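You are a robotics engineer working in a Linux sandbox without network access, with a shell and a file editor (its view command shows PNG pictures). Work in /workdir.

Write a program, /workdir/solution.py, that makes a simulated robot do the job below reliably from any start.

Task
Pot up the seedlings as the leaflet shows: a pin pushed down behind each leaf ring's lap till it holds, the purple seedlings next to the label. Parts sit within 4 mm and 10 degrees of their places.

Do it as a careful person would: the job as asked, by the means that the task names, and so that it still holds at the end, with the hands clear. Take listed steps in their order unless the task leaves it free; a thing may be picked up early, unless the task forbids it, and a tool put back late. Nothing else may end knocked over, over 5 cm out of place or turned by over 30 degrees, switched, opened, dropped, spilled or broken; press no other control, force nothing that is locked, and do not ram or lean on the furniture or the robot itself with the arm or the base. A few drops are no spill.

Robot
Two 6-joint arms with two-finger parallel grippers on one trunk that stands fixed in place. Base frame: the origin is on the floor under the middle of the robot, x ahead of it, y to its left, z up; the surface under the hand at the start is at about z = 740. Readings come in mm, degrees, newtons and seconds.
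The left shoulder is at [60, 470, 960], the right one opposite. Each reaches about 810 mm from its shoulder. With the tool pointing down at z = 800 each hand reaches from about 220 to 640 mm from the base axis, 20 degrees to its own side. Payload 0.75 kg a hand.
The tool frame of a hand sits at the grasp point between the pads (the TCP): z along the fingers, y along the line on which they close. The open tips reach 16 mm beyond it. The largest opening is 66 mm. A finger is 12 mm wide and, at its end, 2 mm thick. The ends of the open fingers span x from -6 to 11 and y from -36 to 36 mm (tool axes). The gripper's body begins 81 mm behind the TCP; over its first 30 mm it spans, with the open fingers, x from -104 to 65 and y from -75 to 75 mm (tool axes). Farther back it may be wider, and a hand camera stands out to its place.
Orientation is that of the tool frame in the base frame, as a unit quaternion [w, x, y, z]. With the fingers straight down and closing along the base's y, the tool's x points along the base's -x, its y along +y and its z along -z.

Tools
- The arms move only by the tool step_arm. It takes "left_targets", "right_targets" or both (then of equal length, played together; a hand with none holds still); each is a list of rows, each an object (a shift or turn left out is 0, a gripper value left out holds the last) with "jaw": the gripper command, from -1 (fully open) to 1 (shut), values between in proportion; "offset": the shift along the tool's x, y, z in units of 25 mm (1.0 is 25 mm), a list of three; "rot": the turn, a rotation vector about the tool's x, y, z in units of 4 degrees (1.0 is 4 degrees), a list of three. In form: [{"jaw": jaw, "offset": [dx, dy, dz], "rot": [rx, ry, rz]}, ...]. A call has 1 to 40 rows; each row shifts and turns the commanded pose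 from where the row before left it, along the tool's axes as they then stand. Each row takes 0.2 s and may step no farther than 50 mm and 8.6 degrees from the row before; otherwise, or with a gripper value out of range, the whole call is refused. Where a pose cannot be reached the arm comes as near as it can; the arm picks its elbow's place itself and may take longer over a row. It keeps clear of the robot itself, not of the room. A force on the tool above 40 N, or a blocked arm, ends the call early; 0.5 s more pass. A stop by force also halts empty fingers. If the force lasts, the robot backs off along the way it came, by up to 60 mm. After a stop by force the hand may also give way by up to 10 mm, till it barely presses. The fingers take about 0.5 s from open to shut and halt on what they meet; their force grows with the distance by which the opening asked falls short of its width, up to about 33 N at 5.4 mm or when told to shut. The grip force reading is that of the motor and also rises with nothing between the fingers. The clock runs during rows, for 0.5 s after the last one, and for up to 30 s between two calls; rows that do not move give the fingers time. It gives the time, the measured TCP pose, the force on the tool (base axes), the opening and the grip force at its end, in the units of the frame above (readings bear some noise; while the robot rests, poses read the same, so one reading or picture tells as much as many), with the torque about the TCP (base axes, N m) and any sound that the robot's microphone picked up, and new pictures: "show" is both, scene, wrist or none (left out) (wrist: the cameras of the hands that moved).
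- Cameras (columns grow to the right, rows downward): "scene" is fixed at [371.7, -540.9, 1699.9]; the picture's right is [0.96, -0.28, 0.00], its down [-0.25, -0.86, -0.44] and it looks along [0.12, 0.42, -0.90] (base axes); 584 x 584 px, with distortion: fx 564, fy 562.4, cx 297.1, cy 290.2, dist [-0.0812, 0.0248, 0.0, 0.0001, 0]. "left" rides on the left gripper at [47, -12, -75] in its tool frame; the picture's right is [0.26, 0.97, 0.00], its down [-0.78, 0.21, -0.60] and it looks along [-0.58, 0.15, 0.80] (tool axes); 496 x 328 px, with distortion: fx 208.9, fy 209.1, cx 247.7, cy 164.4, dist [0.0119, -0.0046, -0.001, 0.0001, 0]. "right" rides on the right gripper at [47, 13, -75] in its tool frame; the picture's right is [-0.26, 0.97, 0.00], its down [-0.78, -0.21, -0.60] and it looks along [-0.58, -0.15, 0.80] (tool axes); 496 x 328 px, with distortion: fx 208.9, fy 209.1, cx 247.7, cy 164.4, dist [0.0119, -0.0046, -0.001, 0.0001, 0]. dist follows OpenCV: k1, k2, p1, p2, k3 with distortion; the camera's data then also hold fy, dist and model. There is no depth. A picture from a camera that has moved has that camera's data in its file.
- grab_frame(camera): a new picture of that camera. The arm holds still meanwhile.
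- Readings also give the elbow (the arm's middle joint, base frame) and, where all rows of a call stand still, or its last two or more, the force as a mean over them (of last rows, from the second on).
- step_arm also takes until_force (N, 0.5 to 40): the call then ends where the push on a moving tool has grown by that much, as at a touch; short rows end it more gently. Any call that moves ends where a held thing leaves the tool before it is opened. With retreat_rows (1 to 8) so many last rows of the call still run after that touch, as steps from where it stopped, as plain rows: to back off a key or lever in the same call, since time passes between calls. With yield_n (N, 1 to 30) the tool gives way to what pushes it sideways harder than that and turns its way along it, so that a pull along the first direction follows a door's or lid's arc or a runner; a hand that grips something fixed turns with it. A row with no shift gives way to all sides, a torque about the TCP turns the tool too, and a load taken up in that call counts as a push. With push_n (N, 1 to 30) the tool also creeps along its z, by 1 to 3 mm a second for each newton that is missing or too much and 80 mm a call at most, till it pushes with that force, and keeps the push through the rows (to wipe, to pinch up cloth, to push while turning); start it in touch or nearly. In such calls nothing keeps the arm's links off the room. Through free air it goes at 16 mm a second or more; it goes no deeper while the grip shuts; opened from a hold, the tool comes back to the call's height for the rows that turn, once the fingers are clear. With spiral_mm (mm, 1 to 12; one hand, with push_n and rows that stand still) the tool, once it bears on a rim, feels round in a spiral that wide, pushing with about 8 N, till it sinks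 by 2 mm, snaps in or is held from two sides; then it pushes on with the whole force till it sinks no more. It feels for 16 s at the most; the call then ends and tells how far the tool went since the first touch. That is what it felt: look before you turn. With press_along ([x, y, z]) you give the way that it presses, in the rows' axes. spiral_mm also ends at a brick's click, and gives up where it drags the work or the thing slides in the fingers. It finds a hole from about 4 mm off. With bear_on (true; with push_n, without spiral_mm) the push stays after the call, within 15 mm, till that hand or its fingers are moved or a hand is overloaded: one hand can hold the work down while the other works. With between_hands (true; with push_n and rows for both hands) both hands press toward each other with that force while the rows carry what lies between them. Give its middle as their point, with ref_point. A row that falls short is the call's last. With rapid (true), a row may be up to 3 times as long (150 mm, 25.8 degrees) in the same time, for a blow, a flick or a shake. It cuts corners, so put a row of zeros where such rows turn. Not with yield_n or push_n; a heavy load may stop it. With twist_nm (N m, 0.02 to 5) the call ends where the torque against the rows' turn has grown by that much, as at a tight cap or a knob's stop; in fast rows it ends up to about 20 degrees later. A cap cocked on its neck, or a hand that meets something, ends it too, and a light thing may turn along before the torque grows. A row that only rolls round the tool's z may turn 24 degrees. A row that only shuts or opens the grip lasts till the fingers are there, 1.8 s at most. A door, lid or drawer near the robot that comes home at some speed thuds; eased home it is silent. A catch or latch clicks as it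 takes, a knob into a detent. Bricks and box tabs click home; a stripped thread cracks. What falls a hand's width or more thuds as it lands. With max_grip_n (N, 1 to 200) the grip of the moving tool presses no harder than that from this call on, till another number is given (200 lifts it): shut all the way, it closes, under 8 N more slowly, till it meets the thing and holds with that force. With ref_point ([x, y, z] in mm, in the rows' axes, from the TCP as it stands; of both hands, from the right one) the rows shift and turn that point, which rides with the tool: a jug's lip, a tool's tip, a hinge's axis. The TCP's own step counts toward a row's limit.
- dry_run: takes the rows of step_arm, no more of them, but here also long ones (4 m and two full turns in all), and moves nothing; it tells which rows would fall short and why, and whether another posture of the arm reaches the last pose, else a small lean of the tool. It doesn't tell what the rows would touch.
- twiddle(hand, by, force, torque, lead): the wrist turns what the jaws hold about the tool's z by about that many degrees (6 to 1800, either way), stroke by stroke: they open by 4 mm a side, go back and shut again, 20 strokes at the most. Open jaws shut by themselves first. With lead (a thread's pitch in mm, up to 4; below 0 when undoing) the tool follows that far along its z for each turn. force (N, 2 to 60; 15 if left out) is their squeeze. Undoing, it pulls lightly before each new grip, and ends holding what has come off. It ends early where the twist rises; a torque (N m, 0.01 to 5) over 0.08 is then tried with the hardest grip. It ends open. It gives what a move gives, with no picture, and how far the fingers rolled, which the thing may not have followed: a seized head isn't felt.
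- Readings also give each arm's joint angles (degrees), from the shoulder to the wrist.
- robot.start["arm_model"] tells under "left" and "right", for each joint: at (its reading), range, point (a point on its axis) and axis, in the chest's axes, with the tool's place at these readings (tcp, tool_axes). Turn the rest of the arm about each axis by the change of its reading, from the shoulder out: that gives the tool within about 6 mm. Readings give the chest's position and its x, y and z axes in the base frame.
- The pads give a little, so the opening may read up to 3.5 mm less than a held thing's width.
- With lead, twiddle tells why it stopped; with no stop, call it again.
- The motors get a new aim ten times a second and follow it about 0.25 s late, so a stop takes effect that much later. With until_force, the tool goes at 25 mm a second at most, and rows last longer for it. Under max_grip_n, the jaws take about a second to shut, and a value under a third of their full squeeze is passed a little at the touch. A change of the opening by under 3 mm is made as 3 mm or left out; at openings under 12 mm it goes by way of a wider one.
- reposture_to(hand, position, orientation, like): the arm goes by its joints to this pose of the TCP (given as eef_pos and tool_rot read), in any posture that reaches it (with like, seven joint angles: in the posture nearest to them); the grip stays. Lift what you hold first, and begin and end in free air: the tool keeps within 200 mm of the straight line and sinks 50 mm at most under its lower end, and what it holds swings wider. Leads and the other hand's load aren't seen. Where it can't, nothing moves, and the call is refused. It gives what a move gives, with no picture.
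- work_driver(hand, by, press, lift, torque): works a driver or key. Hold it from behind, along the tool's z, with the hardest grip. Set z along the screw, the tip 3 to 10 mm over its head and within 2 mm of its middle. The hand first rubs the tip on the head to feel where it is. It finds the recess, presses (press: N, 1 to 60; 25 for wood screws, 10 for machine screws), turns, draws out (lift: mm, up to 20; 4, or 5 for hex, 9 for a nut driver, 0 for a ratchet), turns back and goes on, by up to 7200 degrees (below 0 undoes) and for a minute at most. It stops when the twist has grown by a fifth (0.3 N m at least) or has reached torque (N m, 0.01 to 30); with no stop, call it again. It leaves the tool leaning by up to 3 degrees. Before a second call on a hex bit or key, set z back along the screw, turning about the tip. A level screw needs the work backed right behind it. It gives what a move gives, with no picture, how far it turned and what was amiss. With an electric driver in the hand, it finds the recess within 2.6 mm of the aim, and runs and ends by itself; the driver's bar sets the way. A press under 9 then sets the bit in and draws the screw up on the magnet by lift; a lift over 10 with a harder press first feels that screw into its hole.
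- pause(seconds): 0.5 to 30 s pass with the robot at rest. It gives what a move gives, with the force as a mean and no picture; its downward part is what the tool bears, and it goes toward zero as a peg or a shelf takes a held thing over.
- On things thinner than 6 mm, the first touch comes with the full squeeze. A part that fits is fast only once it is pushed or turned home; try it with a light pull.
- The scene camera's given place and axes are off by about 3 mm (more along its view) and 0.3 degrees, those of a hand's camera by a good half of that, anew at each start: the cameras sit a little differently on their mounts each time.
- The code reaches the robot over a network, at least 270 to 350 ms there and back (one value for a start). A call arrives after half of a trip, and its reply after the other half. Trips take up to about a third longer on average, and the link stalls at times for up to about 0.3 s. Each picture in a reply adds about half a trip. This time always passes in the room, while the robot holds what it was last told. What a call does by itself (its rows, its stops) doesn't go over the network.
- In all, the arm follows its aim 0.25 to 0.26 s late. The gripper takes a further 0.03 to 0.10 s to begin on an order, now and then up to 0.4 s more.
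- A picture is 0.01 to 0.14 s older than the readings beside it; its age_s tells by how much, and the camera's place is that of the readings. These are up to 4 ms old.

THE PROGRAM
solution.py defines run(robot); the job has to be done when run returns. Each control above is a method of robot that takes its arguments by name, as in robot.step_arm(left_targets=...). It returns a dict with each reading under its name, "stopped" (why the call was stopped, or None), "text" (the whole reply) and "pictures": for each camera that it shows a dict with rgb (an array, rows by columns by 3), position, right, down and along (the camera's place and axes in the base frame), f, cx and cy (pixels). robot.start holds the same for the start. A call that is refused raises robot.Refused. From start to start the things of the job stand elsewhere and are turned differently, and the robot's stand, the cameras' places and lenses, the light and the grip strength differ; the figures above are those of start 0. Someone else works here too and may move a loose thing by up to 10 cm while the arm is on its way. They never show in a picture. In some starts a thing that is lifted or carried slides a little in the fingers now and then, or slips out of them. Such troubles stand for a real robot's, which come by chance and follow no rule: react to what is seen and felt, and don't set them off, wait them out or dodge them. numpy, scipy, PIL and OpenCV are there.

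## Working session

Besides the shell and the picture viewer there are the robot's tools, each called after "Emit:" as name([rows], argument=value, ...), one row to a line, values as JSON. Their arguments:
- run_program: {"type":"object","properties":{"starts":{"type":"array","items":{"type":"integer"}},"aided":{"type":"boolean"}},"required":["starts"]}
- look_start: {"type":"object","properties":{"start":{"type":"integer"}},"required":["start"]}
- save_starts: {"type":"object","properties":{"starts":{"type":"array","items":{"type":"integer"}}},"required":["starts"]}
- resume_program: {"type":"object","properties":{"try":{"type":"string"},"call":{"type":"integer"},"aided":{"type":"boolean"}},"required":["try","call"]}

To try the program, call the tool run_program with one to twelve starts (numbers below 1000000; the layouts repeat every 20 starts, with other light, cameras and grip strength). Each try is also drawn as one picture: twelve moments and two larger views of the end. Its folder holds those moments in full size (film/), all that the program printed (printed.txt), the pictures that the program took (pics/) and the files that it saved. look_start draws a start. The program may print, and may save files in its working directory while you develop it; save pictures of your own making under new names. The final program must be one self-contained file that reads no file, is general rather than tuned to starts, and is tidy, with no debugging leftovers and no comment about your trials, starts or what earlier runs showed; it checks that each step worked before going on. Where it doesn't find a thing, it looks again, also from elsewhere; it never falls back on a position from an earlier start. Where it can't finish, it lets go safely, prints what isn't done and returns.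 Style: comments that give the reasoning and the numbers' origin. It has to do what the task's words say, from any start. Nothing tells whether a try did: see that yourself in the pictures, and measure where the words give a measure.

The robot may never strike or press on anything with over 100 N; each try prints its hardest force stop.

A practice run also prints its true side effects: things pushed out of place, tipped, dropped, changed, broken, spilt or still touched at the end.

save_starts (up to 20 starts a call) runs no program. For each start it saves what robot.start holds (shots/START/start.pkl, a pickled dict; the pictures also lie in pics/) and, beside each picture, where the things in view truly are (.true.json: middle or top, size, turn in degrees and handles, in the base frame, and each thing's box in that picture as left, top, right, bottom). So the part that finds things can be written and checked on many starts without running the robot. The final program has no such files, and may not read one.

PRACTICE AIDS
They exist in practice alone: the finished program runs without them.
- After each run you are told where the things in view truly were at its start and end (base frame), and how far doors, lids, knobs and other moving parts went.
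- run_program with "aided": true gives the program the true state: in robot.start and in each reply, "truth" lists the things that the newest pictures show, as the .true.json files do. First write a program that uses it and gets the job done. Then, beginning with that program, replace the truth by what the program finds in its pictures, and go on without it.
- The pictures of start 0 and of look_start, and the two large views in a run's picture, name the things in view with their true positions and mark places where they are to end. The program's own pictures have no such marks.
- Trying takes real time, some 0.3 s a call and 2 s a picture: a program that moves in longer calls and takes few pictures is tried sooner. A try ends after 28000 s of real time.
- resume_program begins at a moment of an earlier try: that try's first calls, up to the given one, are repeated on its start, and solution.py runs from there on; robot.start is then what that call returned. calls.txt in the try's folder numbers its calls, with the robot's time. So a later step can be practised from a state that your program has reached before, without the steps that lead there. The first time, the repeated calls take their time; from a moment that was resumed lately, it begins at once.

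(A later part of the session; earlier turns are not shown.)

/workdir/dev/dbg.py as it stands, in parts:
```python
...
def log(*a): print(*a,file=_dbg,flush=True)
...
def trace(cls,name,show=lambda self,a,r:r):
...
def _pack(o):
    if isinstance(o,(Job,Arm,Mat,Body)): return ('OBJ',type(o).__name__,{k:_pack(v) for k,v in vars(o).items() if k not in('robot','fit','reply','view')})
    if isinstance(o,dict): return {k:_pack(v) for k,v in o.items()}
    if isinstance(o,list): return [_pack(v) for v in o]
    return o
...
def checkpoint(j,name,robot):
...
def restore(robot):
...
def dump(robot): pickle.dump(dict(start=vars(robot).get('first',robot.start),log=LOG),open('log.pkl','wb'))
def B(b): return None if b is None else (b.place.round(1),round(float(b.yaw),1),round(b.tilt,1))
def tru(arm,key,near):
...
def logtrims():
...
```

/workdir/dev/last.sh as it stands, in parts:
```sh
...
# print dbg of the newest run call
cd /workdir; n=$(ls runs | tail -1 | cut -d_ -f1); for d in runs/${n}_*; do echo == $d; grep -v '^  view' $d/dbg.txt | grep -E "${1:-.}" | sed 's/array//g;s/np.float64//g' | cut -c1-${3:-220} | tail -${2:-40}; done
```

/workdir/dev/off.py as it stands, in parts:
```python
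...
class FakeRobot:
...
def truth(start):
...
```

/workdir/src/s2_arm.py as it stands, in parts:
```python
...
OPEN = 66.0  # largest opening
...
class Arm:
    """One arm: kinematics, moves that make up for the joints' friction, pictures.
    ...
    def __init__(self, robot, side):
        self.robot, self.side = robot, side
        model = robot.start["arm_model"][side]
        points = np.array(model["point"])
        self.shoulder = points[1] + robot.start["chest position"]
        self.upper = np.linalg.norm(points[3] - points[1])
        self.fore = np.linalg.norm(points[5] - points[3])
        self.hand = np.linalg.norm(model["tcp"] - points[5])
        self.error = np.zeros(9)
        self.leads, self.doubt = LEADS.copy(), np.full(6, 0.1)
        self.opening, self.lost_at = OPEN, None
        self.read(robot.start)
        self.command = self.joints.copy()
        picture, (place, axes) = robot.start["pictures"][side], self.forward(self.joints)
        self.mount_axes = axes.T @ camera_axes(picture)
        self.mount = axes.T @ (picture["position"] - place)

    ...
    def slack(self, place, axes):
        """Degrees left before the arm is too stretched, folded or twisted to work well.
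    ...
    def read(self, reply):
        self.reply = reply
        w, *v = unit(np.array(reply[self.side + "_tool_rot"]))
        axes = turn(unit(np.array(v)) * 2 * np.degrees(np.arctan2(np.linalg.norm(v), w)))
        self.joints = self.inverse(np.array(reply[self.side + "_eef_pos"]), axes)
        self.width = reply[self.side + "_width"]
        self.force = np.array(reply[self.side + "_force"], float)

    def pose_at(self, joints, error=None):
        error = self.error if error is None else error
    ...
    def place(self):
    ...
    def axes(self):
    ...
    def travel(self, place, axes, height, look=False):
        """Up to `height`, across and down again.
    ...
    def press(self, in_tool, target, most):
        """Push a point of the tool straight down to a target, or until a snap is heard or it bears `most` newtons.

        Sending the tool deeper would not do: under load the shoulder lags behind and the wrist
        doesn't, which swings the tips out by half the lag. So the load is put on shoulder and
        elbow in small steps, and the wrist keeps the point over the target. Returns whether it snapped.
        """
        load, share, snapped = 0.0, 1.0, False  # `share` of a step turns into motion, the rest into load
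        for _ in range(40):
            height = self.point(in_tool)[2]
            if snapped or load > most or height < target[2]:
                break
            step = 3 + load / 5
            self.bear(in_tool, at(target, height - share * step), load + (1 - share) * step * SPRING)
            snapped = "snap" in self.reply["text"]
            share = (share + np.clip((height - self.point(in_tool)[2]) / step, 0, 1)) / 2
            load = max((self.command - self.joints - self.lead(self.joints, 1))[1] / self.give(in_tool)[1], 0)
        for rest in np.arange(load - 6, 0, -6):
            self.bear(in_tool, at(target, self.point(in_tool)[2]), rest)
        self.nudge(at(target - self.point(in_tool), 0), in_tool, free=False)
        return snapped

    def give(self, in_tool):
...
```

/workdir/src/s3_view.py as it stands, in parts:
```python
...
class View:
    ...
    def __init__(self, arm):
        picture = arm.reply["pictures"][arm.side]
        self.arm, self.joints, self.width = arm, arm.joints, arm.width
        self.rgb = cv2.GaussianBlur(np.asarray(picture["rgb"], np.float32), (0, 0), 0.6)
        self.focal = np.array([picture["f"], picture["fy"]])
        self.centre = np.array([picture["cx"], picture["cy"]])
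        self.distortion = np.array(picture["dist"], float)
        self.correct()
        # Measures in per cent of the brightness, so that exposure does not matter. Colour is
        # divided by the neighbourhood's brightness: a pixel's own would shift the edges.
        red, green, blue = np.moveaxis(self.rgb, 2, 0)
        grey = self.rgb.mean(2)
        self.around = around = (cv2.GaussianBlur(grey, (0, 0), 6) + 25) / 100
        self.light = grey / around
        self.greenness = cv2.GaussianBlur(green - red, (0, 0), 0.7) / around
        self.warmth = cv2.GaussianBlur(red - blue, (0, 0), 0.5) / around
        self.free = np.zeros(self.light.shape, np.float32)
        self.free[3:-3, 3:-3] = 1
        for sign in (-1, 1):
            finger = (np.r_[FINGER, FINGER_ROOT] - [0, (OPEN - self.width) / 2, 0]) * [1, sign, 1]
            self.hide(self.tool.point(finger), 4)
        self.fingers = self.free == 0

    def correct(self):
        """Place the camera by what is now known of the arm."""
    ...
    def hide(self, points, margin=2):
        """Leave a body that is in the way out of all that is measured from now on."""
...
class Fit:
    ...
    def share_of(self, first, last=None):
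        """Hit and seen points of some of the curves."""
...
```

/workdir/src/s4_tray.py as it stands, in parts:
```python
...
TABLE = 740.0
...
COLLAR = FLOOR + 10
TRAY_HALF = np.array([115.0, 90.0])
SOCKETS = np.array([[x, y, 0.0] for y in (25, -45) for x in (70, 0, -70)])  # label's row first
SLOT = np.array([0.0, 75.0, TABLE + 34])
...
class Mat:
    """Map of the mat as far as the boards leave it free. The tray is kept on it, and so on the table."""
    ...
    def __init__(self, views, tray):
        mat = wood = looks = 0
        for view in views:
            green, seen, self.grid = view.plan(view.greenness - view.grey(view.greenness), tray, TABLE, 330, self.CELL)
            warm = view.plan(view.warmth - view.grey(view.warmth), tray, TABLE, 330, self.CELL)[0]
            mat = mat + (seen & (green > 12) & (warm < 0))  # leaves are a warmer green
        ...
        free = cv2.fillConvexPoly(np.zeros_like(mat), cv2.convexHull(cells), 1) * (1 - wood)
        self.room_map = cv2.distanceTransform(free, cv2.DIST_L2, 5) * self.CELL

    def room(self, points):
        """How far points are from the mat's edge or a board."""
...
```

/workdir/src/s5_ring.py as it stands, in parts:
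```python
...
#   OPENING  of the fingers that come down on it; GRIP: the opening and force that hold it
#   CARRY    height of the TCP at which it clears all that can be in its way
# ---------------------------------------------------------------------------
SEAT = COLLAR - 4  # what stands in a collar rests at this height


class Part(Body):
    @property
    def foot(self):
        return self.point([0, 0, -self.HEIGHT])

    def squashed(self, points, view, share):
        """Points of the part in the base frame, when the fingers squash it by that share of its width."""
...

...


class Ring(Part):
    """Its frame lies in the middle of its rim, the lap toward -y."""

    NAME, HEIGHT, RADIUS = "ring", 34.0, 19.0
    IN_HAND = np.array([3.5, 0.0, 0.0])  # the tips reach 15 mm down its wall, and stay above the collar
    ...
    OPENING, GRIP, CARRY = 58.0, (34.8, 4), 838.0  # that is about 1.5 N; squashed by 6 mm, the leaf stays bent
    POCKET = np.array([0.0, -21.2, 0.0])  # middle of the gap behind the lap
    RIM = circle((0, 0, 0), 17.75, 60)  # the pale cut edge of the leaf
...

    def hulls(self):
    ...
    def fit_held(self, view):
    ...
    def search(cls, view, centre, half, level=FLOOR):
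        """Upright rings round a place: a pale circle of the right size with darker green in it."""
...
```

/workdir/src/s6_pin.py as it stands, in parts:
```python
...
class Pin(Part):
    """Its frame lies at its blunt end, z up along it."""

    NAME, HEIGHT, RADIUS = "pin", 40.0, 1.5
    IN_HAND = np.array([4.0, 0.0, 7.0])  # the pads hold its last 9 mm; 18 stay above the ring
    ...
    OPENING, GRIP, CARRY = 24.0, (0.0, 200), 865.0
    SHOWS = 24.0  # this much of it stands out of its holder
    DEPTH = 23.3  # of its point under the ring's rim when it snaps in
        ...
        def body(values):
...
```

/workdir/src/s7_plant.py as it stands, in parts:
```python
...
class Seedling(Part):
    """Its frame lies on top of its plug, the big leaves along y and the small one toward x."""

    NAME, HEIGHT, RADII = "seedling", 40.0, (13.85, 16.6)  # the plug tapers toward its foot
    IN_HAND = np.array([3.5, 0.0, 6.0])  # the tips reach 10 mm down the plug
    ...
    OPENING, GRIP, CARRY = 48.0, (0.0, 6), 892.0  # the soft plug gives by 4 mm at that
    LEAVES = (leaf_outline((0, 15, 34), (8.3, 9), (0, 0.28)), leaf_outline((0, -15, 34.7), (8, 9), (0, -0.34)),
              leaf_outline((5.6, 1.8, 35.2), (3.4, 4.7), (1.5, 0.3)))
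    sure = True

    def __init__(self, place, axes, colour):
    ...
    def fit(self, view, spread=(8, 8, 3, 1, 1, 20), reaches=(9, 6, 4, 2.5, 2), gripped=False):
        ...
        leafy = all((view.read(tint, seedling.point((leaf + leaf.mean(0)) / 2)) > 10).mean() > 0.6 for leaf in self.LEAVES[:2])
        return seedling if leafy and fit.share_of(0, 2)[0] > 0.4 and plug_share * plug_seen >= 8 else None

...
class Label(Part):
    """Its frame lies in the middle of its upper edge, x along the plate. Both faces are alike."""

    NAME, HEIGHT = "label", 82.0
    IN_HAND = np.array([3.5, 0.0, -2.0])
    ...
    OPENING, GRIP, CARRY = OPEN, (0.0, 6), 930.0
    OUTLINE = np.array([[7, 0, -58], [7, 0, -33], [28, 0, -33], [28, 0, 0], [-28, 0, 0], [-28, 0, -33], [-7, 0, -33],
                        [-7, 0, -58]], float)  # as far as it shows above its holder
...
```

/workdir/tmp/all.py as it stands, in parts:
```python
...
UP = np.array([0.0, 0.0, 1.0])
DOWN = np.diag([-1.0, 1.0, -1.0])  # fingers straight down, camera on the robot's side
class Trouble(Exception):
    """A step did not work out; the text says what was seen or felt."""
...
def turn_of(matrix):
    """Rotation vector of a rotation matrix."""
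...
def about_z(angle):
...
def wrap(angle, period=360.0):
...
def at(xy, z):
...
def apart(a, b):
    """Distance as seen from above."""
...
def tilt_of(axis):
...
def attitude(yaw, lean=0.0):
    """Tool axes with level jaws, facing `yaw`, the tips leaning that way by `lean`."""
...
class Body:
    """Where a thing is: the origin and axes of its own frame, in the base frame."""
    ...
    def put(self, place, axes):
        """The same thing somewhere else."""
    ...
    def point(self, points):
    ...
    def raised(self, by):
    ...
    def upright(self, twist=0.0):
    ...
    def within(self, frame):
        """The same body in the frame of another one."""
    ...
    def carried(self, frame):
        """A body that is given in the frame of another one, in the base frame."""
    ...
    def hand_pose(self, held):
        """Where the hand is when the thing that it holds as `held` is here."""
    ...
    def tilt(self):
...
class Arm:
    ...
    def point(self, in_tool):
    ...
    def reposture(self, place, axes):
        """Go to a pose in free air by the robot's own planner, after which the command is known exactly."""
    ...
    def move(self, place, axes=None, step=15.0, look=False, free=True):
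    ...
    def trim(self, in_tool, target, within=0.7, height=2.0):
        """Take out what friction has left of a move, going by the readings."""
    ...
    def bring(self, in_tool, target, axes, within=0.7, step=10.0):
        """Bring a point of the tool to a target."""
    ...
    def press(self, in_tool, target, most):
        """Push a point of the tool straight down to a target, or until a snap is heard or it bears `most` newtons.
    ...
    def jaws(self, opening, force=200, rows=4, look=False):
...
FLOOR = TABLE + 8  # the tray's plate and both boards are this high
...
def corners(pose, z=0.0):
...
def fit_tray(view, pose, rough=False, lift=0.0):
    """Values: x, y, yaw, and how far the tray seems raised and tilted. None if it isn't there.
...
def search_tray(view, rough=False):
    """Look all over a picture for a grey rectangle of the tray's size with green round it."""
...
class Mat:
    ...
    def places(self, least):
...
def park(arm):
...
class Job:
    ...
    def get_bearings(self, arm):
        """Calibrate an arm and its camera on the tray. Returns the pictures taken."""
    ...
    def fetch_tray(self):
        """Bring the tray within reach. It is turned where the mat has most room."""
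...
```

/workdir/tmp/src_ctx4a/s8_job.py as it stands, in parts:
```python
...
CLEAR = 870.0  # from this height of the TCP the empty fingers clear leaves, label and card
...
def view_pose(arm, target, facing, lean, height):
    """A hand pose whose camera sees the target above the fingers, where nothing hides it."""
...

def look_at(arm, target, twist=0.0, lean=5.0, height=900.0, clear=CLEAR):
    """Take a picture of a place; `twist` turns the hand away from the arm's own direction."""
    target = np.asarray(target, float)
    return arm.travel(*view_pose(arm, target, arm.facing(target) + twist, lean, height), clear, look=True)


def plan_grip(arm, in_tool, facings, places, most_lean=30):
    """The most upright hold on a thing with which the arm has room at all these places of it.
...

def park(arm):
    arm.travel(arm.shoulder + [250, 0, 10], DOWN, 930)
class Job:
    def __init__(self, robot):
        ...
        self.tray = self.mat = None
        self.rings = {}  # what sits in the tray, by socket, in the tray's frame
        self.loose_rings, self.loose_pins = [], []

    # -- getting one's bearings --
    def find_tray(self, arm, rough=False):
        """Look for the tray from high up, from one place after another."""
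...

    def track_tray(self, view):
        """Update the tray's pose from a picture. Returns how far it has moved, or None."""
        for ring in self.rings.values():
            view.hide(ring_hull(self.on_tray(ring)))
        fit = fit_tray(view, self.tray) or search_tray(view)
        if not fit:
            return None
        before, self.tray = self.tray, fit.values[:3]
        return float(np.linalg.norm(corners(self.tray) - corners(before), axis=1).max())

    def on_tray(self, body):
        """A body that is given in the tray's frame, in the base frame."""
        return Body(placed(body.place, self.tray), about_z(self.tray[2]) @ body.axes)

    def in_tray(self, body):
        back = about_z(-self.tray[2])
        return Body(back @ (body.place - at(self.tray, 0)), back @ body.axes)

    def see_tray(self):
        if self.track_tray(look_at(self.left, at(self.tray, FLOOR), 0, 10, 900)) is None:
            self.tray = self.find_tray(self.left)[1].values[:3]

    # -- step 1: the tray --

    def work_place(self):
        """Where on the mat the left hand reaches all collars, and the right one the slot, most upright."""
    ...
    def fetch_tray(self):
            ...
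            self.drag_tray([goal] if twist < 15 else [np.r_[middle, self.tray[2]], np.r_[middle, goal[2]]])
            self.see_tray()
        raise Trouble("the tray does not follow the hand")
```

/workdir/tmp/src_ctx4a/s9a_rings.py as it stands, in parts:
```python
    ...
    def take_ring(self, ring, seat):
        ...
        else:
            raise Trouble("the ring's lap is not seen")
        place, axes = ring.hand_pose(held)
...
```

```bash
cd /workdir && cp -r src tmp/src_ctx5a && python3 - <<'E'
import re
s=open('src/s8_job.py').read()
a=s.index('def plan_grip');b=s.index('def park')
s=s[:a]+'''def holds(arm, places, lean):
    """The ways to hold a part with that lean, in the hand's frame, that leave the arm room at all its places."""
    part = places[0]
    for facing in part.FACINGS:
        held = part.put(part.IN_HAND, attitude(facing, lean).T)
        if all(arm.slack(*place.raised(up).hand_pose(held)) > 0 for place in places for up in (0, 50)):
            yield held


def plan_grip(arm, *places):
    """The most upright of those holds."""
    held = next((held for lean in range(0, places[0].MOST_LEAN + 1, 2) for held in holds(arm, places, lean)), None)
    if held is None:
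        raise Trouble(f"the {places[0].NAME} is out of the {arm.side} arm's reach")
    return held


'''+s[b:]
s=s.replace('''        self.rings = {}  # what sits in the tray, by socket, in the tray's frame
        self.loose_rings, self.loose_pins = [], []
''','''        self.seated = {}  # what sits in the tray, by kind and socket, in the tray's frame
        self.loose = []  # parts that were seen elsewhere
''')
a=s.index('    def track_tray');b=s.index('    # -- step 1')
s=s[:a]+'''    def track_tray(self, view):
        """Update the tray's pose from a picture. Returns how far it has moved, or None."""
        for part in *map(self.on_tray, self.seated.values()), *self.loose:
            part.hide(view)
        fit = fit_tray(view, self.tray) or search_tray(view)
        if not fit:
            return None
        before, self.tray = self.tray, fit.values[:3]
        return float(np.linalg.norm(corners(self.tray) - corners(before), axis=1).max())

    def on_tray(self, body):
        """A body that is given in the tray's frame, in the base frame."""
        return body.carried(Body(at(self.tray, 0), about_z(self.tray[2])))

    def in_tray(self, body):
        return body.within(Body(at(self.tray, 0), about_z(self.tray[2])))

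    def see_tray(self, arm):
        """Go and look at the whole tray. Returns how far it has moved."""
        moved = self.track_tray(look_at(arm, at(self.tray, FLOOR), 0, 10, 930))
        if moved is None:
            self.tray, moved = self.find_tray(arm)[1].values[:3], np.inf
        return moved

'''+s[b:]
s=s.replace("            self.see_tray()\n","            self.see_tray(self.left)\n")
s=s.replace('''def look_at(arm, target, twist=0.0, lean=5.0, height=900.0, clear=CLEAR):''','''def look_at(arm, target, twist=0.0, lean=5.0, height=900.0):''')
s=s.replace('''    return arm.travel(*view_pose(arm, target, arm.facing(target) + twist, lean, height), clear, look=True)''','''    clear = max(CLEAR, arm.held.CARRY if arm.held else 0)
    return arm.travel(*view_pose(arm, target, arm.facing(target) + twist, lean, height), clear, look=True)''')
open('src/s8_job.py','w').write(s+'\n')

s=open('src/s2_arm.py').read()
s=s.replace('''        self.opening, self.lost_at = OPEN, None
''','''        self.opening, self.snapped = OPEN, False
        self.held = self.lost_at = None  # the part in the hand, in the tool frame; where it may have dropped
''')
s=s.replace('''        self.force = np.array(reply[self.side + "_force"], float)
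''','''        self.force = np.array(reply[self.side + "_force"], float)
        self.snapped |= "snap" in reply["text"]
''')
s=s.replace('''        load, share, snapped = 0.0, 1.0, False  # `share` of a step turns into motion, the rest into load
''','''        load, share, self.snapped = 0.0, 1.0, False  # `share` of a step turns into motion, the rest into load
''')
s=s.replace("            if snapped or load > most","            if self.snapped or load > most").replace('''            snapped = "snap" in self.reply["text"]
''','').replace("        return snapped\n","        return self.snapped\n")
open('src/s2_arm.py','w').write(s)

s=open('src/s3_view.py').read()
s=s.replace('''        self.fingers = self.free == 0

''','''        self.fingers = self.free == 0

''')
open('src/s3_view.py','w').write(s)

s=open('src/s5_ring.py').read()
s=s.replace('''class Part(Body):
    @property''','''class Part(Body):
    colour, sure, MOST_LEAN = None, True, 30

    @property''')
s=s.replace('''    def squashed(self''','''    def hide(self, view):
        for hull in self.hulls():
            view.hide(hull, 3)

    def is_like(self, other):
        return (self.NAME, self.colour) == (other.NAME, other.colour)

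    def off(self, other):
        """How far it is from another pose: in mm, and in degrees of turn and of tilt."""
        return (np.linalg.norm(self.place - other.place), abs(wrap(self.yaw - other.yaw, self.PERIOD)),
                abs(self.tilt - other.tilt))

    def squashed(self''')
s=s.replace('''NAME, HEIGHT, RADIUS = "ring", 34.0, 19.0''','''NAME, HEIGHT, RADIUS, PERIOD = "ring", 34.0, 19.0, 360''')
open('src/s5_ring.py','w').write(s)
s=open('src/s6_pin.py').read()
s=s.replace('''NAME, HEIGHT, RADIUS = "pin", 40.0, 1.5''','''NAME, HEIGHT, RADIUS, PERIOD = "pin", 40.0, 1.5, 1''').replace("    sure = True\n","")
open('src/s6_pin.py','w').write(s)
s=open('src/s7_plant.py').read()
s=s.replace('''NAME, HEIGHT, RADII = "seedling", 40.0, (13.85, 16.6)''','''NAME, HEIGHT, RADII, PERIOD = "seedling", 40.0, (13.85, 16.6), 360''').replace("    sure = True\n","")
s=s.replace('''NAME, HEIGHT = "label", 82.0''','''NAME, HEIGHT, PERIOD, MOST_LEAN = "label", 82.0, 180, 50''').replace("fit.share_of(0, 2)[0] > 0.4","fit.share_of(0, 2)[0] > 0.25")
open('src/s7_plant.py','w').write(s)
E
dev/t.sh <<'E'
arm=Arm(FakeRobot(0),'right');print(arm.hand,arm.upper,arm.fore,'text' in arm.reply)
for st in range(20):
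    T=truth(st);L=[t for t in T if 'label' in t['name']];S=[t for t in T if 'seedling' in t['name']];tray=[t for t in T if 'tray' in t['name']][0];bd=[t for t in T if 'board' in t['name']]
    def lean(p):
        try: h=plan_grip(arm,p);return round(tilt_of(-h.axes[2]))
        except Trouble: return None
    print(st,tray['centre'][:2],tray['yaw'],'L',[(t['centre'][:2],t['yaw'],lean(Label(at(t['centre'],830),about_z(t['yaw'])))) for t in L],'S',[(t['yaw'],lean(Seedling(at(t['centre'],788),about_z(t['yaw']),'green'))) for t in S])
E
```

```text
199.74771588180926 305.83853583222634 300.01441632028286 True
0 [503.0, -23.0] -97.0 L [([594.0, -282.0], -86.0, 0)] S [(-86.0, 0), (-86.0, 0), (-86.0, 0), (-86.0, 0), (-86.0, 0), (121.0, 0)]
1 [475.0, 45.0] -79.0 L [([559.0, -243.0], -90.0, 0)] S [(-90.0, 0), (-90.0, 0), (-90.0, 0), (-90.0, 0), (-90.0, 0), (-90.0, 0)]
2 [452.0, 42.0] -115.0 L [([557.0, -239.0], -88.0, 0)] S [(-88.0, 0), (-88.0, 0), (109.0, 0), (-88.0, 0), (-88.0, 0), (-88.0, 0)]
3 [438.0, 24.0] -89.0 L [([551.0, -275.0], -90.0, 0)] S [(-90.0, 0), (-90.0, 0), (-90.0, 0), (-90.0, 0), (151.0, 0), (-90.0, 0)]
4 [436.0, 53.0] -99.0 L [([525.0, -213.0], -86.0, 0)] S [(-86.0, 0), (-86.0, 0), (-86.0, 0), (-86.0, 0), (-86.0, 0), (143.0, 0)]
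5 [521.0, 111.0] -88.0 L [([611.0, -209.0], -97.0, 12)] S [(-97.0, 0), (-97.0, 0), (26.0, 0), (-97.0, 0), (-97.0, 0), (-97.0, 0)]
6 [520.0, 96.0] -80.0 L [([657.0, -188.0], -88.0, 28)] S [(-88.0, 0), (-88.0, 0), (-177.0, 0), (-88.0, 8), (-88.0, 0), (-88.0, 0)]
7 [519.0, 131.0] -92.0 L [([601.0, -125.0], -90.0, 22)] S [(-90.0, 0), (-90.0, 0), (-90.0, 0), (-62.0, 6), (-90.0, 0), (-90.0, 0)]
8 [530.0, -12.0] -101.0 L [([599.0, -301.0], -95.0, 0)] S [(-95.0, 0), (-95.0, 0), (-95.0, 0), (-95.0, 0), (-95.0, 0), (-95.0, 0)]
9 [477.0, 103.0] -100.0 L [([551.0, -175.0], -90.0, 0)] S [(-90.0, 0), (-90.0, 0), (-90.0, 0), (-90.0, 0), (-90.0, 0), (-90.0, 0)]
10 [408.0, 19.0] -91.0 L [([493.0, -273.0], -83.0, 0)] S [(-83.0, 0), (-83.0, 0), (-171.0, 0), (-83.0, 0), (-83.0, 0), (-83.0, 0)]
11 [437.0, -2.0] -97.0 L [([549.0, -255.0], -80.0, 0)] S [(-80.0, 0), (-80.0, 0), (-80.0, 0), (-80.0, 0), (-80.0, 0), (-80.0, 0)]
12 [480.0, 97.0] -74.0 L [([599.0, -191.0], -94.0, 10)] S [(162.0, 0), (-94.0, 0), (-94.0, 0), (-94.0, 0), (-94.0, 0), (-94.0, 0)]
13 [473.0, -17.0] -76.0 L [([591.0, -292.0], -89.0, 0)] S [(59.0, 0), (-89.0, 0), (-89.0, 0), (-89.0, 0), (-89.0, 0), (-89.0, 0)]
14 [512.0, 27.0] -100.0 L [([601.0, -225.0], -90.0, 6)] S [(160.0, 0), (-90.0, 0), (-90.0, 0), (-150.0, 0), (152.0, 0), (-90.0, 0)]
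15 [456.0, 43.0] -99.0 L [([544.0, -234.0], -84.0, 0)] S [(-84.0, 0), (-84.0, 0), (-84.0, 0), (-84.0, 0), (-84.0, 0), (-84.0, 0)]
16 [536.0, 40.0] -103.0 L [([643.0, -215.0], -86.0, 18)] S [(-137.0, 0), (-86.0, 0), (-86.0, 0), (-86.0, 0), (-86.0, 0), (-86.0, 0)]
17 [440.0, 36.0] -89.0 L [([543.0, -240.0], -97.0, 0)] S [(-97.0, 0), (-97.0, 0), (-97.0, 0), (-97.0, 0), (-97.0, 0), (-97.0, 0)]
18 [425.0, 86.0] -109.0 L [([543.0, -180.0], -86.0, 0)] S [(-86.0, 0), (-86.0, 0), (-86.0, 0), (-86.0, 0), (-86.0, 0), (-86.0, 0)]
19 [455.0, 57.0] -96.0 L [([550.0, -228.0], -90.0, 0)] S [(108.0, 0), (-90.0, 0), (-90.0, 0), (-90.0, 0), (-90.0, 0), (-90.0, 0)]
```

```bash
cd /workdir && python3 - <<'E'
s=open('src/s5_ring.py').read()
s=s.replace('''#   CARRY    height of the TCP at which it clears all that can be in its way
''','''#   CARRY    height of the TCP at which it clears all that can be in its way
#   LOOK     how far above the grip the hand takes a last picture; HOVERS: the same above its seat
#   PERIOD   the turn after which it is the same again
''')
s=s.replace('''    POCKET = np''','''    LOOK, HOVERS = 45.0, (34.0, 12.0)
    POCKET = np''')
open('src/s5_ring.py','w').write(s)
s=open('src/s6_pin.py').read()
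s=s.replace('''    SHOWS = 24.0''','''    LOOK, HOVERS = 35.0, (53.0, 30.0)
    SHOWS = 24.0''')
open('src/s6_pin.py','w').write(s)
s=open('src/s7_plant.py').read()
s=s.replace('''    LEAVES = (leaf''','''    LOOK, HOVERS = 62.0, (62.0, 42.0)
    LEAVES = (leaf''')
s=s.replace('''    OUTLINE = np''','''    LOOK, HOVERS = 40.0, (60.0, 30.0)
    OUTLINE = np''')
open('src/s7_plant.py','w').write(s)
E
cat > src/s9_steps.py <<'E'
    # -- finding, taking and carrying parts --

    def note(self, parts):
        """Remember parts that a picture shows outside the tray."""
        for part in parts:
            if all(apart(part.place, self.on_tray(other).place) > 25 for other in self.seated.values()):
                self.loose = [other for other in self.loose if apart(part.place, other.place) > 20] + [part]

    def find(self, arm, wanted):
        """A loose part like the wanted one. The table is looked over from its board or from where one was lost."""
        board = self.mat.middle + [-30, 310 * np.sign(arm.shoulder[1]), 0]
        first = board if arm.lost_at is None else arm.lost_at
        spots = [first] + [board + [x, y, 0] for x in (-60, 60) for y in np.arange(-400, 401, 100)]
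        for spot in sorted(spots, key=lambda spot: min(apart(spot, board), apart(spot, first))):
            parts = [part for part in self.loose if part.is_like(wanted)]
            if parts:
                return min(parts, key=lambda part: apart(part.place, first))
            spot = at(spot, FLOOR + wanted.HEIGHT)
            if apart(spot, arm.shoulder) < 720:
                # Pins are thin: they are seen from close by, and from the side so that none hides another.
                twist, height = (-70 - arm.facing(spot), 875) if isinstance(wanted, Pin) else (0, 935)
                self.note(wanted.search(look_at(arm, spot, twist, 5, height), spot, 170))
        raise Trouble(f"no {wanted.NAME} is seen")

    def take(self, arm, part, *goals):
        """Grip a part so that the arm can take it to the goals. Returns where it stood."""
        self.loose = [other for other in self.loose if other is not part]
        arm.opening, arm.lost_at = OPEN, part.place
        for _ in range(5):
            part = part.upright(arm.facing(part.place) - 185 - part.yaw if isinstance(part, Pin) else 0)
            held = plan_grip(arm, part, *goals)
            view = arm.travel(*part.raised(part.LOOK).hand_pose(held), CLEAR, look=True)
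            seen = part.fit(view)
            if not seen:
                self.note(part.search(view, part.place, 130))
                raise Trouble(f"the {part.NAME} is no longer where it was")
            shift, twist, _ = seen.off(part)
            part = seen.upright(0 if seen.sure else 60)  # a lap that isn't seen may be behind a finger
            if seen.sure and shift < 5 and twist < 8:
                break
        else:
            raise Trouble(f"the {part.NAME} is not seen clearly")
        place, axes = part.hand_pose(held)
        arm.opening = part.OPENING
        arm.move(place + (part.LOOK - 20) * UP, axes)
        arm.bring(held.place, part.place, axes, 1.2)
        arm.jaws(*part.GRIP, rows=7)
        arm.held, arm.lost_at = part.within(arm.tool), None
        return part

    def carry(self, arm, goal, height):
        """Take the held part to a pose, and see how it now lies in the hand. Returns the picture."""
        view = arm.travel(*goal.hand_pose(arm.held), height, look=True)
        part = arm.held.carried(view.tool).fit_held(view)
        if not part:
            name, arm.held = arm.held.NAME, None
            raise Trouble(f"the {name} is no longer in the hand")
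        arm.held, arm.lost_at = part.within(view.tool), None
        part.hide(view)
        return view

    def hover(self, arm, seat):
        """Carry the held part close above its seat, until both it and the tray are seen to stay put."""
        (high, low), height = arm.held.HOVERS, arm.held.CARRY
        above = high
        for _ in range(6):
            moved = self.track_tray(self.carry(arm, self.on_tray(seat).raised(above), height))
            if moved is None:
                moved = self.see_tray(arm)
            if above == low and moved < 3:
                return self.on_tray(seat)
            above, height = (high, arm.held.CARRY) if moved > 10 else (low, 0)
        raise Trouble("the tray does not stay put")

    def lower(self, arm, goal, entry, end, within=0.7):
        """Line the held part's foot up over its goal at one height, and lower it to another."""
        foot, axes = arm.held.foot, goal.hand_pose(arm.held)[1]
        arm.bring(foot, at(goal.foot, entry), axes, within, step=4.0)
        arm.move(arm.place - (arm.point(foot)[2] - end) * UP, step=3.0, free=False)

    def let_go(self, arm):
        """Open the hand and lift it clear. Returns the picture from above."""
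        part, arm.held = arm.held, None
        arm.jaws(part.OPENING, rows=3)
        view = arm.move(arm.place + (part.LOOK + 5) * UP, look=True)
        arm.opening = OPEN
        return view

    def check(self, view, seat, socket):
        """Record a part that is seen to sit well within the task's 4 mm and 10 degrees."""
        goal = self.on_tray(seat)
        part = goal.fit(view)
        if not part:
            view.arm.lost_at = goal.place
            raise Trouble(f"the {seat.NAME} is not seen in its place")
        shift, twist, tilt = part.off(goal)
        if shift > 3 or twist > 7 or tilt > 4:
            self.loose.append(part)
            view.arm.lost_at = part.place
            raise Trouble(f"the {seat.NAME} sits {shift:.1f} mm and {max(twist, tilt):.0f} degrees off")
        self.seated[seat.NAME, socket] = self.in_tray(part)

    # -- steps 2 to 6 --

    def seat_ring(self, socket):
        arm, seat = self.left, Ring(SOCKETS[socket] + (SEAT + Ring.HEIGHT) * UP, np.eye(3))
        self.take(arm, self.find(arm, seat), self.on_tray(seat))
        goal = self.hover(arm, seat)
        foot = arm.held.foot
        arm.bring(foot, at(goal.place, COLLAR + 3), goal.hand_pose(arm.held)[1], step=4.0)
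        arm.trim(foot, at(goal.place, COLLAR - 1.5), 0.9)
        self.check(self.let_go(arm), seat, socket)

    def seat_pin(self, socket):
        arm, ring = self.left, self.seated["ring", socket]
        seat = Pin(ring.point(Ring.POCKET) + (Pin.HEIGHT - Pin.DEPTH) * UP, about_z(ring.yaw))
        self.take(arm, self.find(arm, seat), self.on_tray(seat))
        high, low = Pin.HOVERS
        for _ in range(3):
            view = self.carry(arm, self.on_tray(seat).raised(high), Pin.CARRY)
            found = self.on_tray(ring).fit(view, (3, 3, 2, 1, 1), lap_known=True)
            if found and found.sure:
                break
            self.see_tray(arm)
        else:
            raise Trouble("the ring's lap is not seen")
        # Over the lap the pin's point can't be told from it, so only the ring is measured again.
        goal = seat.within(ring).carried(found).upright()
        view = arm.move(*goal.raised(low).hand_pose(arm.held), step=8, look=True)
        arm.held.carried(view.tool).hide(view)
        found = found.fit(view, (3, 3, 2, 1, 1), lap_known=True)
        if not (found and found.sure):
            raise Trouble("the ring's lap is not seen")
        pocket, tip = found.point(Ring.POCKET), arm.held.foot
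        arm.trim(tip, pocket + 4 * UP, 0.6)
        arm.move(arm.place - (arm.point(tip)[2] - pocket[2] + 6) * UP, step=3.0, free=False)
        if not arm.press(tip, pocket - (Pin.DEPTH + 4.5) * UP, 24):
            raise Trouble("the pin does not snap in")
        self.let_go(arm)
        self.seated["pin", socket] = seat

    def relay_place(self, seedling, seat):
        """A free place on the mat where the right hand can leave a seedling for the left one, both most upright."""
        spots = self.mat.places(25)
        outside = np.abs(self.in_tray(Body(spots, np.eye(3))).place)[:, :2] - TRAY_HALF
        spots = spots[outside.max(1) > 45]
        for other in self.loose:
            if other is not seedling:
                spots = spots[np.linalg.norm((spots - other.place)[:, :2], axis=1) > 75]
        far = np.maximum(*(np.linalg.norm((spots - arm.shoulder)[:, :2], axis=1) for arm in (self.left, self.right)))
        for lean, yaw in itertools.product(range(0, 31, 4), range(0, 360, 20) if len(spots) else ()):
            place = seedling.put(at(spots[far.argmin()], TABLE + seedling.HEIGHT), about_z(self.tray[2] + yaw))
            if any(holds(self.left, (place, self.on_tray(seat)), lean)) and any(holds(self.right, (place, seedling), lean)):
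                return place
        raise Trouble("there is no room on the mat to pass the seedling on")

    def relay(self, seat):
        """The seedlings are out of the left arm's reach, and the rings out of the right one's."""
        arm = self.right
        park(self.left)
        seedling = self.find(arm, seat)
        place = self.relay_place(seedling.upright(), seat)
        self.take(arm, seedling, place)
        self.carry(arm, place.raised(30), Seedling.CARRY)
        self.lower(arm, place, TABLE + 6, TABLE, 2.0)
        seedling = place.fit(self.let_go(arm))
        park(arm)
        if not seedling:
            arm.lost_at = place.place
            raise Trouble("the seedling is not seen where it was set down")
        return seedling

    def seat_seedling(self, socket):
        arm, colour = self.left, "purple" if socket < 3 else "green"
        seat = Seedling(SOCKETS[socket] + (SEAT + Seedling.HEIGHT) * UP, np.eye(3), colour)
        near = [part for part in self.loose if part.is_like(seat) and apart(part.place, arm.shoulder) < 600]
        self.take(arm, near[0] if near else self.relay(seat), self.on_tray(seat))
        goal = self.hover(arm, seat)
        # The fingers stay above the ring, and the plug drops the last few millimetres.
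        self.lower(arm, goal, SEAT + Ring.HEIGHT + 3, SEAT + 7)
        self.check(self.let_go(arm), seat, socket)

    def seat_label(self, socket):
        arm, seat = self.right, Label(SLOT + 62 * UP, np.eye(3))
        park(self.left)
        self.see_tray(arm)
        self.take(arm, self.find(arm, seat), self.on_tray(seat))
        goal = self.hover(arm, seat)
        self.lower(arm, goal, SLOT[2] + 3, SLOT[2] - 5)
        arm.press(arm.held.foot, goal.foot - 10 * UP, 8)
        self.check(self.let_go(arm), seat, socket)

    def attempt(self, step, socket):
        for _ in range(3):
            try:
                return step(socket)
            except Trouble as trouble:
                print(f"{step.__name__} {socket}: {trouble}")
                if self.left.held or self.right.held:
                    raise

    def prepare(self):
        for arm in self.left, self.right:
            arm.reposture(arm.shoulder + [250, 0, 10], DOWN)
        views = self.get_bearings(self.right)
        park(self.right)
        self.mat = Mat(self.get_bearings(self.left) + views, self.tray)
        self.fetch_tray()
E
python3 - <<'E'
s=open('/workdir/src/s4_tray.py').read()
s=s.replace('''        self.room_map = cv2.distanceTransform(free, cv2.DIST_L2, 5) * self.CELL
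''','''        self.room_map = cv2.distanceTransform(free, cv2.DIST_L2, 5) * self.CELL
        self.middle = self.places(30).mean(0)
''')
open('/workdir/src/s4_tray.py','w').write(s)
E
cat > dev/e20.py <<'E'
KEY={'ring':'ring','pin':'pin','seedling':'seedl','label':'label'}
def _sh(self,a,r):
    arm=a[0];return (arm.held.NAME,'at',B(r),'true',tru(arm,KEY[r.NAME],r.place),'lean %.0f'%tilt_of(-arm.axes[:,2]),'w',arm.width)
trace(Job,'take',_sh)
trace(Job,'carry',lambda s,a,r:(a[0].held.place.round(1),turn_of(a[0].held.axes.T@a[0].axes.T@a[1].axes).round(1),'sh %.2f'%a[0].held.match.share,'w',a[0].width))
trace(Job,'track_tray',lambda s,a,r:(None if r is None else round(r,1),s.tray.round(1)))
trace(Job,'check',lambda s,a,r:(a[1].NAME,a[2],B(s.seated[a[1].NAME,a[2]]),'true',tru(a[0].arm,KEY[a[1].NAME],s.on_tray(a[1]).place)))
trace(Job,'relay_place',lambda s,a,r:B(r))
trace(Job,'find',lambda s,a,r:(r.NAME,r.colour,B(r),len(s.loose)))
trace(Arm,'press',lambda s,a,r:(r,(s.point(a[0])-a[1]).round(1)))
logtrims()
def run(robot):
    fresh=robot.start['time']<1
    j=Job(robot) if fresh else restore(robot)
    try:
        if fresh: j.prepare();checkpoint(j,'tray',robot)
        for name,step,n in (('ring',j.seat_ring,6),('pin',j.seat_pin,6),('seedling',j.seat_seedling,6),('label',j.seat_label,1)):
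            for k in range(n):
                if (name,k) not in j.seated: log('##',name,k,'t=%.0f'%max(j.left.reply['time'],j.right.reply['time']));j.attempt(step,k)
            checkpoint(j,name,robot)
        park(j.right);j.see_tray(j.left);park(j.left)
    except Trouble as e: log('TROUBLE',e)
    finally: dump(robot)
E
sed -i "s/if k not in('robot','fit','reply','view')/if k not in('robot','match','reply','view')/" dev/dbg.py; dev/mk.sh e20
```

```text
built
```

Emit:
run_program(starts=[0,7], aided=true)

```text
start 0: the program ran to its end; ended at 547 s after 177 calls; force stops 0; side effects: pot pin is still touched; picture: runs/031_start0/film.png
truly, at the start (base frame, mm): black potting tray middle [503.0, -23.0, 757.0], turned -97.0 degrees; rolled leaf ring middle [373.0, 390.0, 765.0], turned -78.0 degrees; green plug seedling middle [385.0, -238.0, 789.0], turned -86.0 degrees; rolled leaf ring middle [369.0, 315.0, 765.0], turned -133.0 degrees; green plug seedling middle [505.0, -309.0, 789.0], turned -86.0 degrees; rolled leaf ring middle [457.0, 384.0, 765.0], turned -33.0 degrees; green plug seedling middle [397.0, -397.0, 789.0], turned -86.0 degrees; rolled leaf ring middle [452.0, 308.0, 765.0], turned -88.0 degrees; purple plug seedling middle [499.0, -229.0, 789.0], turned -86.0 degrees; rolled leaf ring middle [539.0, 382.0, 765.0], turned -113.0 degrees; purple plug seedling middle [391.0, -317.0, 789.0], turned -86.0 degrees; rolled leaf ring middle [535.0, 302.0, 765.0], turned -58.0 degrees; purple plug seedling middle [516.0, -404.0, 789.0], turned 121.0 degrees; yellow row label middle [594.0, -282.0, 789.0], turned -86.0 degrees; parts board middle [475.0, -311.0, 754.0], turned -86.0 degrees; seed cloth middle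 [677.0, -500.0, 764.0], its own corners [[578.0, -481.0, 754.0], [652.0, -509.0, 741.0], [769.0, -518.0, 741.0], [669.0, -460.0, 778.0]], 14% lying open
truly, at the end (base frame, mm): black potting tray middle [433.0, 77.0, 757.0], turned -177.0 degrees; rolled leaf ring middle [360.0, 122.0, 771.0], turned -179.0 degrees; green plug seedling middle [385.0, -238.0, 789.0], turned -86.0 degrees; rolled leaf ring middle [430.0, 123.0, 771.0], turned -176.0 degrees; green plug seedling middle [505.0, -309.0, 789.0], turned -86.0 degrees; rolled leaf ring middle [501.0, 127.0, 771.0], turned -178.0 degrees; green plug seedling middle [397.0, -397.0, 789.0], turned -86.0 degrees; rolled leaf ring middle [364.0, 51.0, 771.0], turned 178.0 degrees; purple plug seedling middle [499.0, -229.0, 789.0], turned -86.0 degrees; rolled leaf ring middle [279.0, 343.0, 757.0], turned 88.0 degrees; purple plug seedling middle [391.0, -317.0, 789.0], turned -86.0 degrees; rolled leaf ring middle [435.0, 54.0, 771.0], turned 178.0 degrees; purple plug seedling middle [516.0, -404.0, 789.0], turned 121.0 degrees; yellow row label middle [594.0, -282.0, 789.0], turned -86.0 degrees; palm rib pin middle [367.0, 235.0, 768.0], turned 177.0 degrees; palm rib pin middle [411.0, 233.0, 768.0], turned 177.0 degrees
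seat_ring 2: the ring is not seen in its place
seat_ring 2: the ring is no longer in the hand
seat_ring 2: the ring is no longer in the hand
seat_pin 0: the ring's lap is not seen

start 7: the program ran to its end; ended at 476 s after 160 calls; force stops 0; side effects: pot pin is still touched; picture: runs/031_start7/film.png
truly, at the start (base frame, mm): black potting tray middle [519.0, 131.0, 757.0], turned -92.0 degrees; rolled leaf ring middle [365.0, 513.0, 765.0], turned -73.0 degrees; green plug seedling middle [395.0, -65.0, 789.0], turned -90.0 degrees; rolled leaf ring middle [368.0, 438.0, 765.0], turned -128.0 degrees; green plug seedling middle [510.0, -145.0, 789.0], turned -90.0 degrees; rolled leaf ring middle [449.0, 515.0, 765.0], turned -28.0 degrees; green plug seedling middle [395.0, -225.0, 789.0], turned -90.0 degrees; rolled leaf ring middle [450.0, 439.0, 765.0], turned -83.0 degrees; purple plug seedling middle [524.0, -83.0, 789.0], turned -62.0 degrees; rolled leaf ring middle [530.0, 521.0, 765.0], turned -108.0 degrees; purple plug seedling middle [395.0, -145.0, 789.0], turned -90.0 degrees; rolled leaf ring middle [534.0, 441.0, 765.0], turned -53.0 degrees; purple plug seedling middle [510.0, -225.0, 789.0], turned -90.0 degrees; yellow row label middle [601.0, -125.0, 789.0], turned -90.0 degrees; parts board middle [480.0, -145.0, 754.0], turned -90.0 degrees; parts board middle [487.0, 448.0, 786.0], turned -88.0 degrees
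truly, at the end (base frame, mm): black potting tray middle [427.0, 108.0, 757.0], turned -179.0 degrees; rolled leaf ring middle [496.0, 157.0, 771.0], turned -179.0 degrees; green plug seedling middle [395.0, -65.0, 789.0], turned -90.0 degrees; rolled leaf ring middle [426.0, 156.0, 771.0], turned -179.0 degrees; green plug seedling middle [510.0, -145.0, 789.0], turned -90.0 degrees; rolled leaf ring middle [427.0, 86.0, 771.0], turned 180.0 degrees; green plug seedling middle [395.0, -225.0, 789.0], turned -90.0 degrees; rolled leaf ring middle [357.0, 83.0, 771.0], turned 177.0 degrees; purple plug seedling middle [524.0, -83.0, 789.0], turned -62.0 degrees; rolled leaf ring middle [356.0, 153.0, 771.0], turned 178.0 degrees; purple plug seedling middle [395.0, -145.0, 789.0], turned -90.0 degrees; rolled leaf ring middle [497.0, 87.0, 771.0], turned 178.0 degrees; purple plug seedling middle [510.0, -225.0, 789.0], turned -90.0 degrees; yellow row label middle [601.0, -125.0, 789.0], turned -90.0 degrees; palm rib pin middle [505.0, 364.0, 768.0], turned -178.0 degrees; palm rib pin middle [549.0, 365.0, 768.0], turned -178.0 degrees
seat_pin 0: the pin is no longer where it was
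seat_pin 0: the ring's lap is not seen
```

```bash
cd /workdir && cat runs/031_start0/dbg.txt | sed 's/array//g;s/np.float64//g' | cut -c1-170 | grep -v "get_bearings" | tail -110
```

```text
  view 32 _follow/take/seat_ring t=263
 trim [-3.49  1.37 -2.12] -> [ 0.09  1.02 -1.43] 3.3s
 STOP left stopped in row 6 (left hand): the held thing left the tool; the commanded pose is now the  [458.46 384.16 785.45] 35.0 1.2
take ('ring', 'at', (([457.5, 381.6, 783.8]), -33.5, 0.0), 'true', ([458.0, 384.0, 765.0], -33.0, 0), 'lean 6', 'w', 35.0)
  view 33 _follow/carry/hover t=284
carry (([ 3.4, -0.2,  2.4]), ([ 1.3, -0.6, -0.9]), 'sh 0.98', 'w', 35.0)
track_tray (0.5, ([ 430.4,   75.3, -178. ]))
  view 34 _follow/carry/hover t=287
carry (([ 3.3, -0.2,  2.6]), ([ 0.5, -0.2, -0.1]), 'sh 0.98', 'w', 35.0)
track_tray (0.6, ([ 430.5,   75.7, -178.1]))
 trim [-0.34  0.75 -2.52] -> [ 0.37 -0.36 -0.41] 3.5s
 trim [ 0.37 -0.36 -4.91] -> [-3.4   2.24 -7.37] 12.0s
  view 35 _follow/let_go/seat_ring/attempt t=308
check TROUBLE the ring is not seen in its place
find ('ring', None, (([535.9, 376.1, 786.8]), -114.5, 1.0), 1)
  view 36 _follow/take/seat_ring t=314
 trim [-0.11  1.63 -1.08] -> [ 0.19  0.61 -1.  ] 1.7s
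 STOP left stopped in row 6 (left hand): the held thing left the tool; the commanded pose is now the  [542.64 378.08 785.46] 34.8 1.1
take ('ring', 'at', (([538.1, 377.4, 783.6]), -114.1, 0.0), 'true', ([541.0, 381.0, 765.0], -113.0, 0), 'lean 6', 'w', 34.8)
  view 37 _follow/carry/hover t=330
carry (([ 3.5, -0.2,  1.3]), ([ 1.1, -0.3, -1.9]), 'sh 1.00', 'w', 35.0)
track_tray (0.4, ([ 430.5,   75.4, -178.1]))
  view 38 _follow/carry/hover t=332
carry TROUBLE the ring is no longer in the hand
 STOP left stopped in row 3 (left hand): the held thing left the tool; the commanded pose is now the  [506.15  52.46 834.36] 35.0 1.9
  view 39 _follow/look_at/find t=339
  view 40 _follow/look_at/find t=342
  view 41 _follow/look_at/find t=345
find ('ring', None, (([368. , 311.6, 786.8]), -134.2, 0.2), 1)
 SOUND  [[1.0, 0.0, 0.0], [0.0, 1.0, 0.0], [0.0, 0.0, 1.0]] heard: thud
  view 42 _follow/take/seat_ring t=349
 trim [-0.61  1.03 -1.15] -> [-0.61  1.03 -1.15] 0.0s
 STOP left stopped in row 5 (left hand): the held thing left the tool; the commanded pose is now the  [373.05 308.27 785.33] 35.0 1.7
take ('ring', 'at', (([368.9, 309.4, 783.7]), -132.6, 0.0), 'true', ([370.0, 314.0, 765.0], -132.0, 0), 'lean 6', 'w', 34.8)
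  view 43 _follow/carry/hover t=365
carry TROUBLE the ring is no longer in the hand
## ring 3 t=365
  view 44 _follow/look_at/find t=370
  view 45 _follow/look_at/find t=373
  view 46 _follow/look_at/find t=376
find ('ring', None, (([376.6, 398.2, 786.6]), -83.6, 0.4), 1)
 SOUND  [[1.0, 0.0, 0.0], [0.0, 1.0, 0.0], [0.0, 0.0, 1.0]] heard: thud
  view 47 _follow/take/seat_ring t=382
 trim [0.06 1.83 0.52] -> [-0.32  0.15  0.66] 1.7s
 STOP left stopped in row 5 (left hand): the held thing left the tool; the commanded pose is now the  [380.46 399.79 783.72] 41.6 0.1
take ('ring', 'at', (([376.9, 398.6, 784.1]), -83.7, 0.0), 'true', ([378.0, 402.0, 765.0], -83.0, 0), 'lean 0', 'w', 34.8)
  view 48 _follow/carry/hover t=399
carry (([ 4.1, -0.3,  0.8]), ([ 2. , -0.7, -1. ]), 'sh 1.00', 'w', 34.5)
track_tray (2.1, ([ 429.7,   73.5, -178.1]))
  view 49 _follow/carry/hover t=401
carry (([ 4.1, -0.3,  0.9]), ([ 0.6, -0.1, -0.6]), 'sh 1.00', 'w', 34.5)
track_tray (None, ([ 429.7,   73.5, -178.1]))
  view 50 _follow/look_at/see_tray/hover t=405
track_tray (0.8, ([ 429.7,   74.3, -178.1]))
 trim [-0.48 -0.19 -0.89] -> [-0.48 -0.19 -0.89] 0.0s
 trim [-0.48 -0.19 -5.39] -> [ 0.1  -0.2   0.09] 3.3s
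  view 51 _follow/let_go/seat_ring/attempt t=424
check ('ring', 3, (([ 70.9, -45.3, 787.9]), -0.6, 0.6), 'true', ([360.0, 122.0, 771.0], -179.0, 0))
## ring 4 t=424
  view 52 _follow/look_at/find t=428
  view 53 _follow/look_at/find t=431
  view 54 _follow/look_at/find t=434
find ('ring', None, (([367.8, 338.5, 786.8]), -150.1, 0.3), 1)
  view 55 _follow/take/seat_ring t=437
 trim [-0.52  0.79 -1.32] -> [-0.52  0.79 -1.32] 0.0s
 STOP left stopped in row 4 (left hand): the held thing left the tool; the commanded pose is now the  [372.44 336.25 785.46] 34.8 1.3
take ('ring', 'at', (([367.7, 338.3, 783.7]), -149.6, 0.0), 'true', ([371.0, 342.0, 765.0], -149.0, 0), 'lean 1', 'w', 34.8)
  view 56 _follow/carry/hover t=451
carry (([ 4.4, -0.3,  2.7]), ([ 1. , -0.4, -0.6]), 'sh 0.98', 'w', 34.8)
track_tray (0.4, ([ 429.9,   74.6, -178.1]))
  view 57 _follow/carry/hover t=453
carry (([ 4.3, -0.3,  2.8]), ([ 0.1, -0.2, -0.3]), 'sh 1.00', 'w', 34.8)
track_tray (0.3, ([ 429.6,   74.5, -178. ]))
 trim [-0.62 -0.83  0.93] -> [-0.58 -0.35  0.93] 1.7s
 trim [-0.58 -0.35 -3.57] -> [ 0.6  -0.64 -1.1 ] 1.7s
  view 58 _follow/let_go/seat_ring/attempt t=463
check ('ring', 4, (([  0.9, -44.5, 788.8]), 1.9, 0.2), 'true', ([430.0, 123.0, 771.0], -176.0, 0))
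## ring 5 t=463
  view 59 _follow/look_at/find t=467
  view 60 _follow/look_at/find t=470
  view 61 _follow/look_at/find t=473
  view 62 _follow/look_at/find t=477
  view 63 _follow/look_at/find t=481
  view 64 _follow/look_at/find t=485
find ('ring', None, (([500.3,  50.4, 784.1]), -179.4, 1.1), 1)
  view 65 _follow/take/seat_ring t=490
 trim [ 0.92 -0.99 -0.74] -> [ 0.71 -0.39  0.94] 5.2s
 STOP left stopped in row 5 (left hand): the held thing left the tool; the commanded pose is now the  [500.77  51.05 783.26] 34.8 1.2
take ('ring', 'at', (([500.3,  52.3, 787.7]), 179.8, 0.0), 'true', ([503.0, 56.0, 772.0], -179.0, 2), 'lean 6', 'w', 34.5)
  view 66 _follow/carry/hover t=508
carry (([ 0.9,  0.1, -2.7]), ([ 0.7,  0.8, -1.3]), 'sh 0.93', 'w', 34.8)
track_tray (1.1, ([ 429.5,   75.5, -178.1]))
  view 67 _follow/carry/hover t=511
carry (([ 1. ,  0.1, -2.9]), ([0.7, 0.2, 0.1]), 'sh 0.98', 'w', 34.8)
track_tray (0.4, ([ 429.8,   75.5, -178.1]))
 trim [0.15 0.36 2.23] -> [-0.52 -0.06 -0.47] 3.3s
 trim [-0.52 -0.06 -4.97] -> [-0.34  0.34  0.31] 1.7s
  view 68 _follow/let_go/seat_ring/attempt t=522
check ('ring', 5, (([-69.6, -45.2, 788.1]), -0.1, 0.3), 'true', ([501.0, 127.0, 771.0], -178.0, 0))
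CHECKPOINT ring t=522.2
## pin 0 t=522
  view 69 _follow/look_at/find t=526
find ('pin', None, (([452.2, 229.2, 788. ]), 0.0, 0.0), 4)
  view 70 _follow/take/seat_pin t=531
 trim [ 1.15 -1.02 -1.55] -> [ 0.75  0.74 -1.71] 1.6s
take ('pin', 'at', (([454.2, 227.2, 788. ]), 143.5, 0.0), 'true', ([456.0, 231.0, 769.0], -178.0, 3), 'lean 1', 'w', 1.3)
  view 71 _follow/carry/seat_pin t=544
carry (([4.9, 0.7, 9.2]), ([-0. ,  3. , -0.2]), 'sh 1.00', 'w', 1.3)
  view 72 _follow/seat_pin/attempt t=546
TROUBLE the ring's lap is not seen
```

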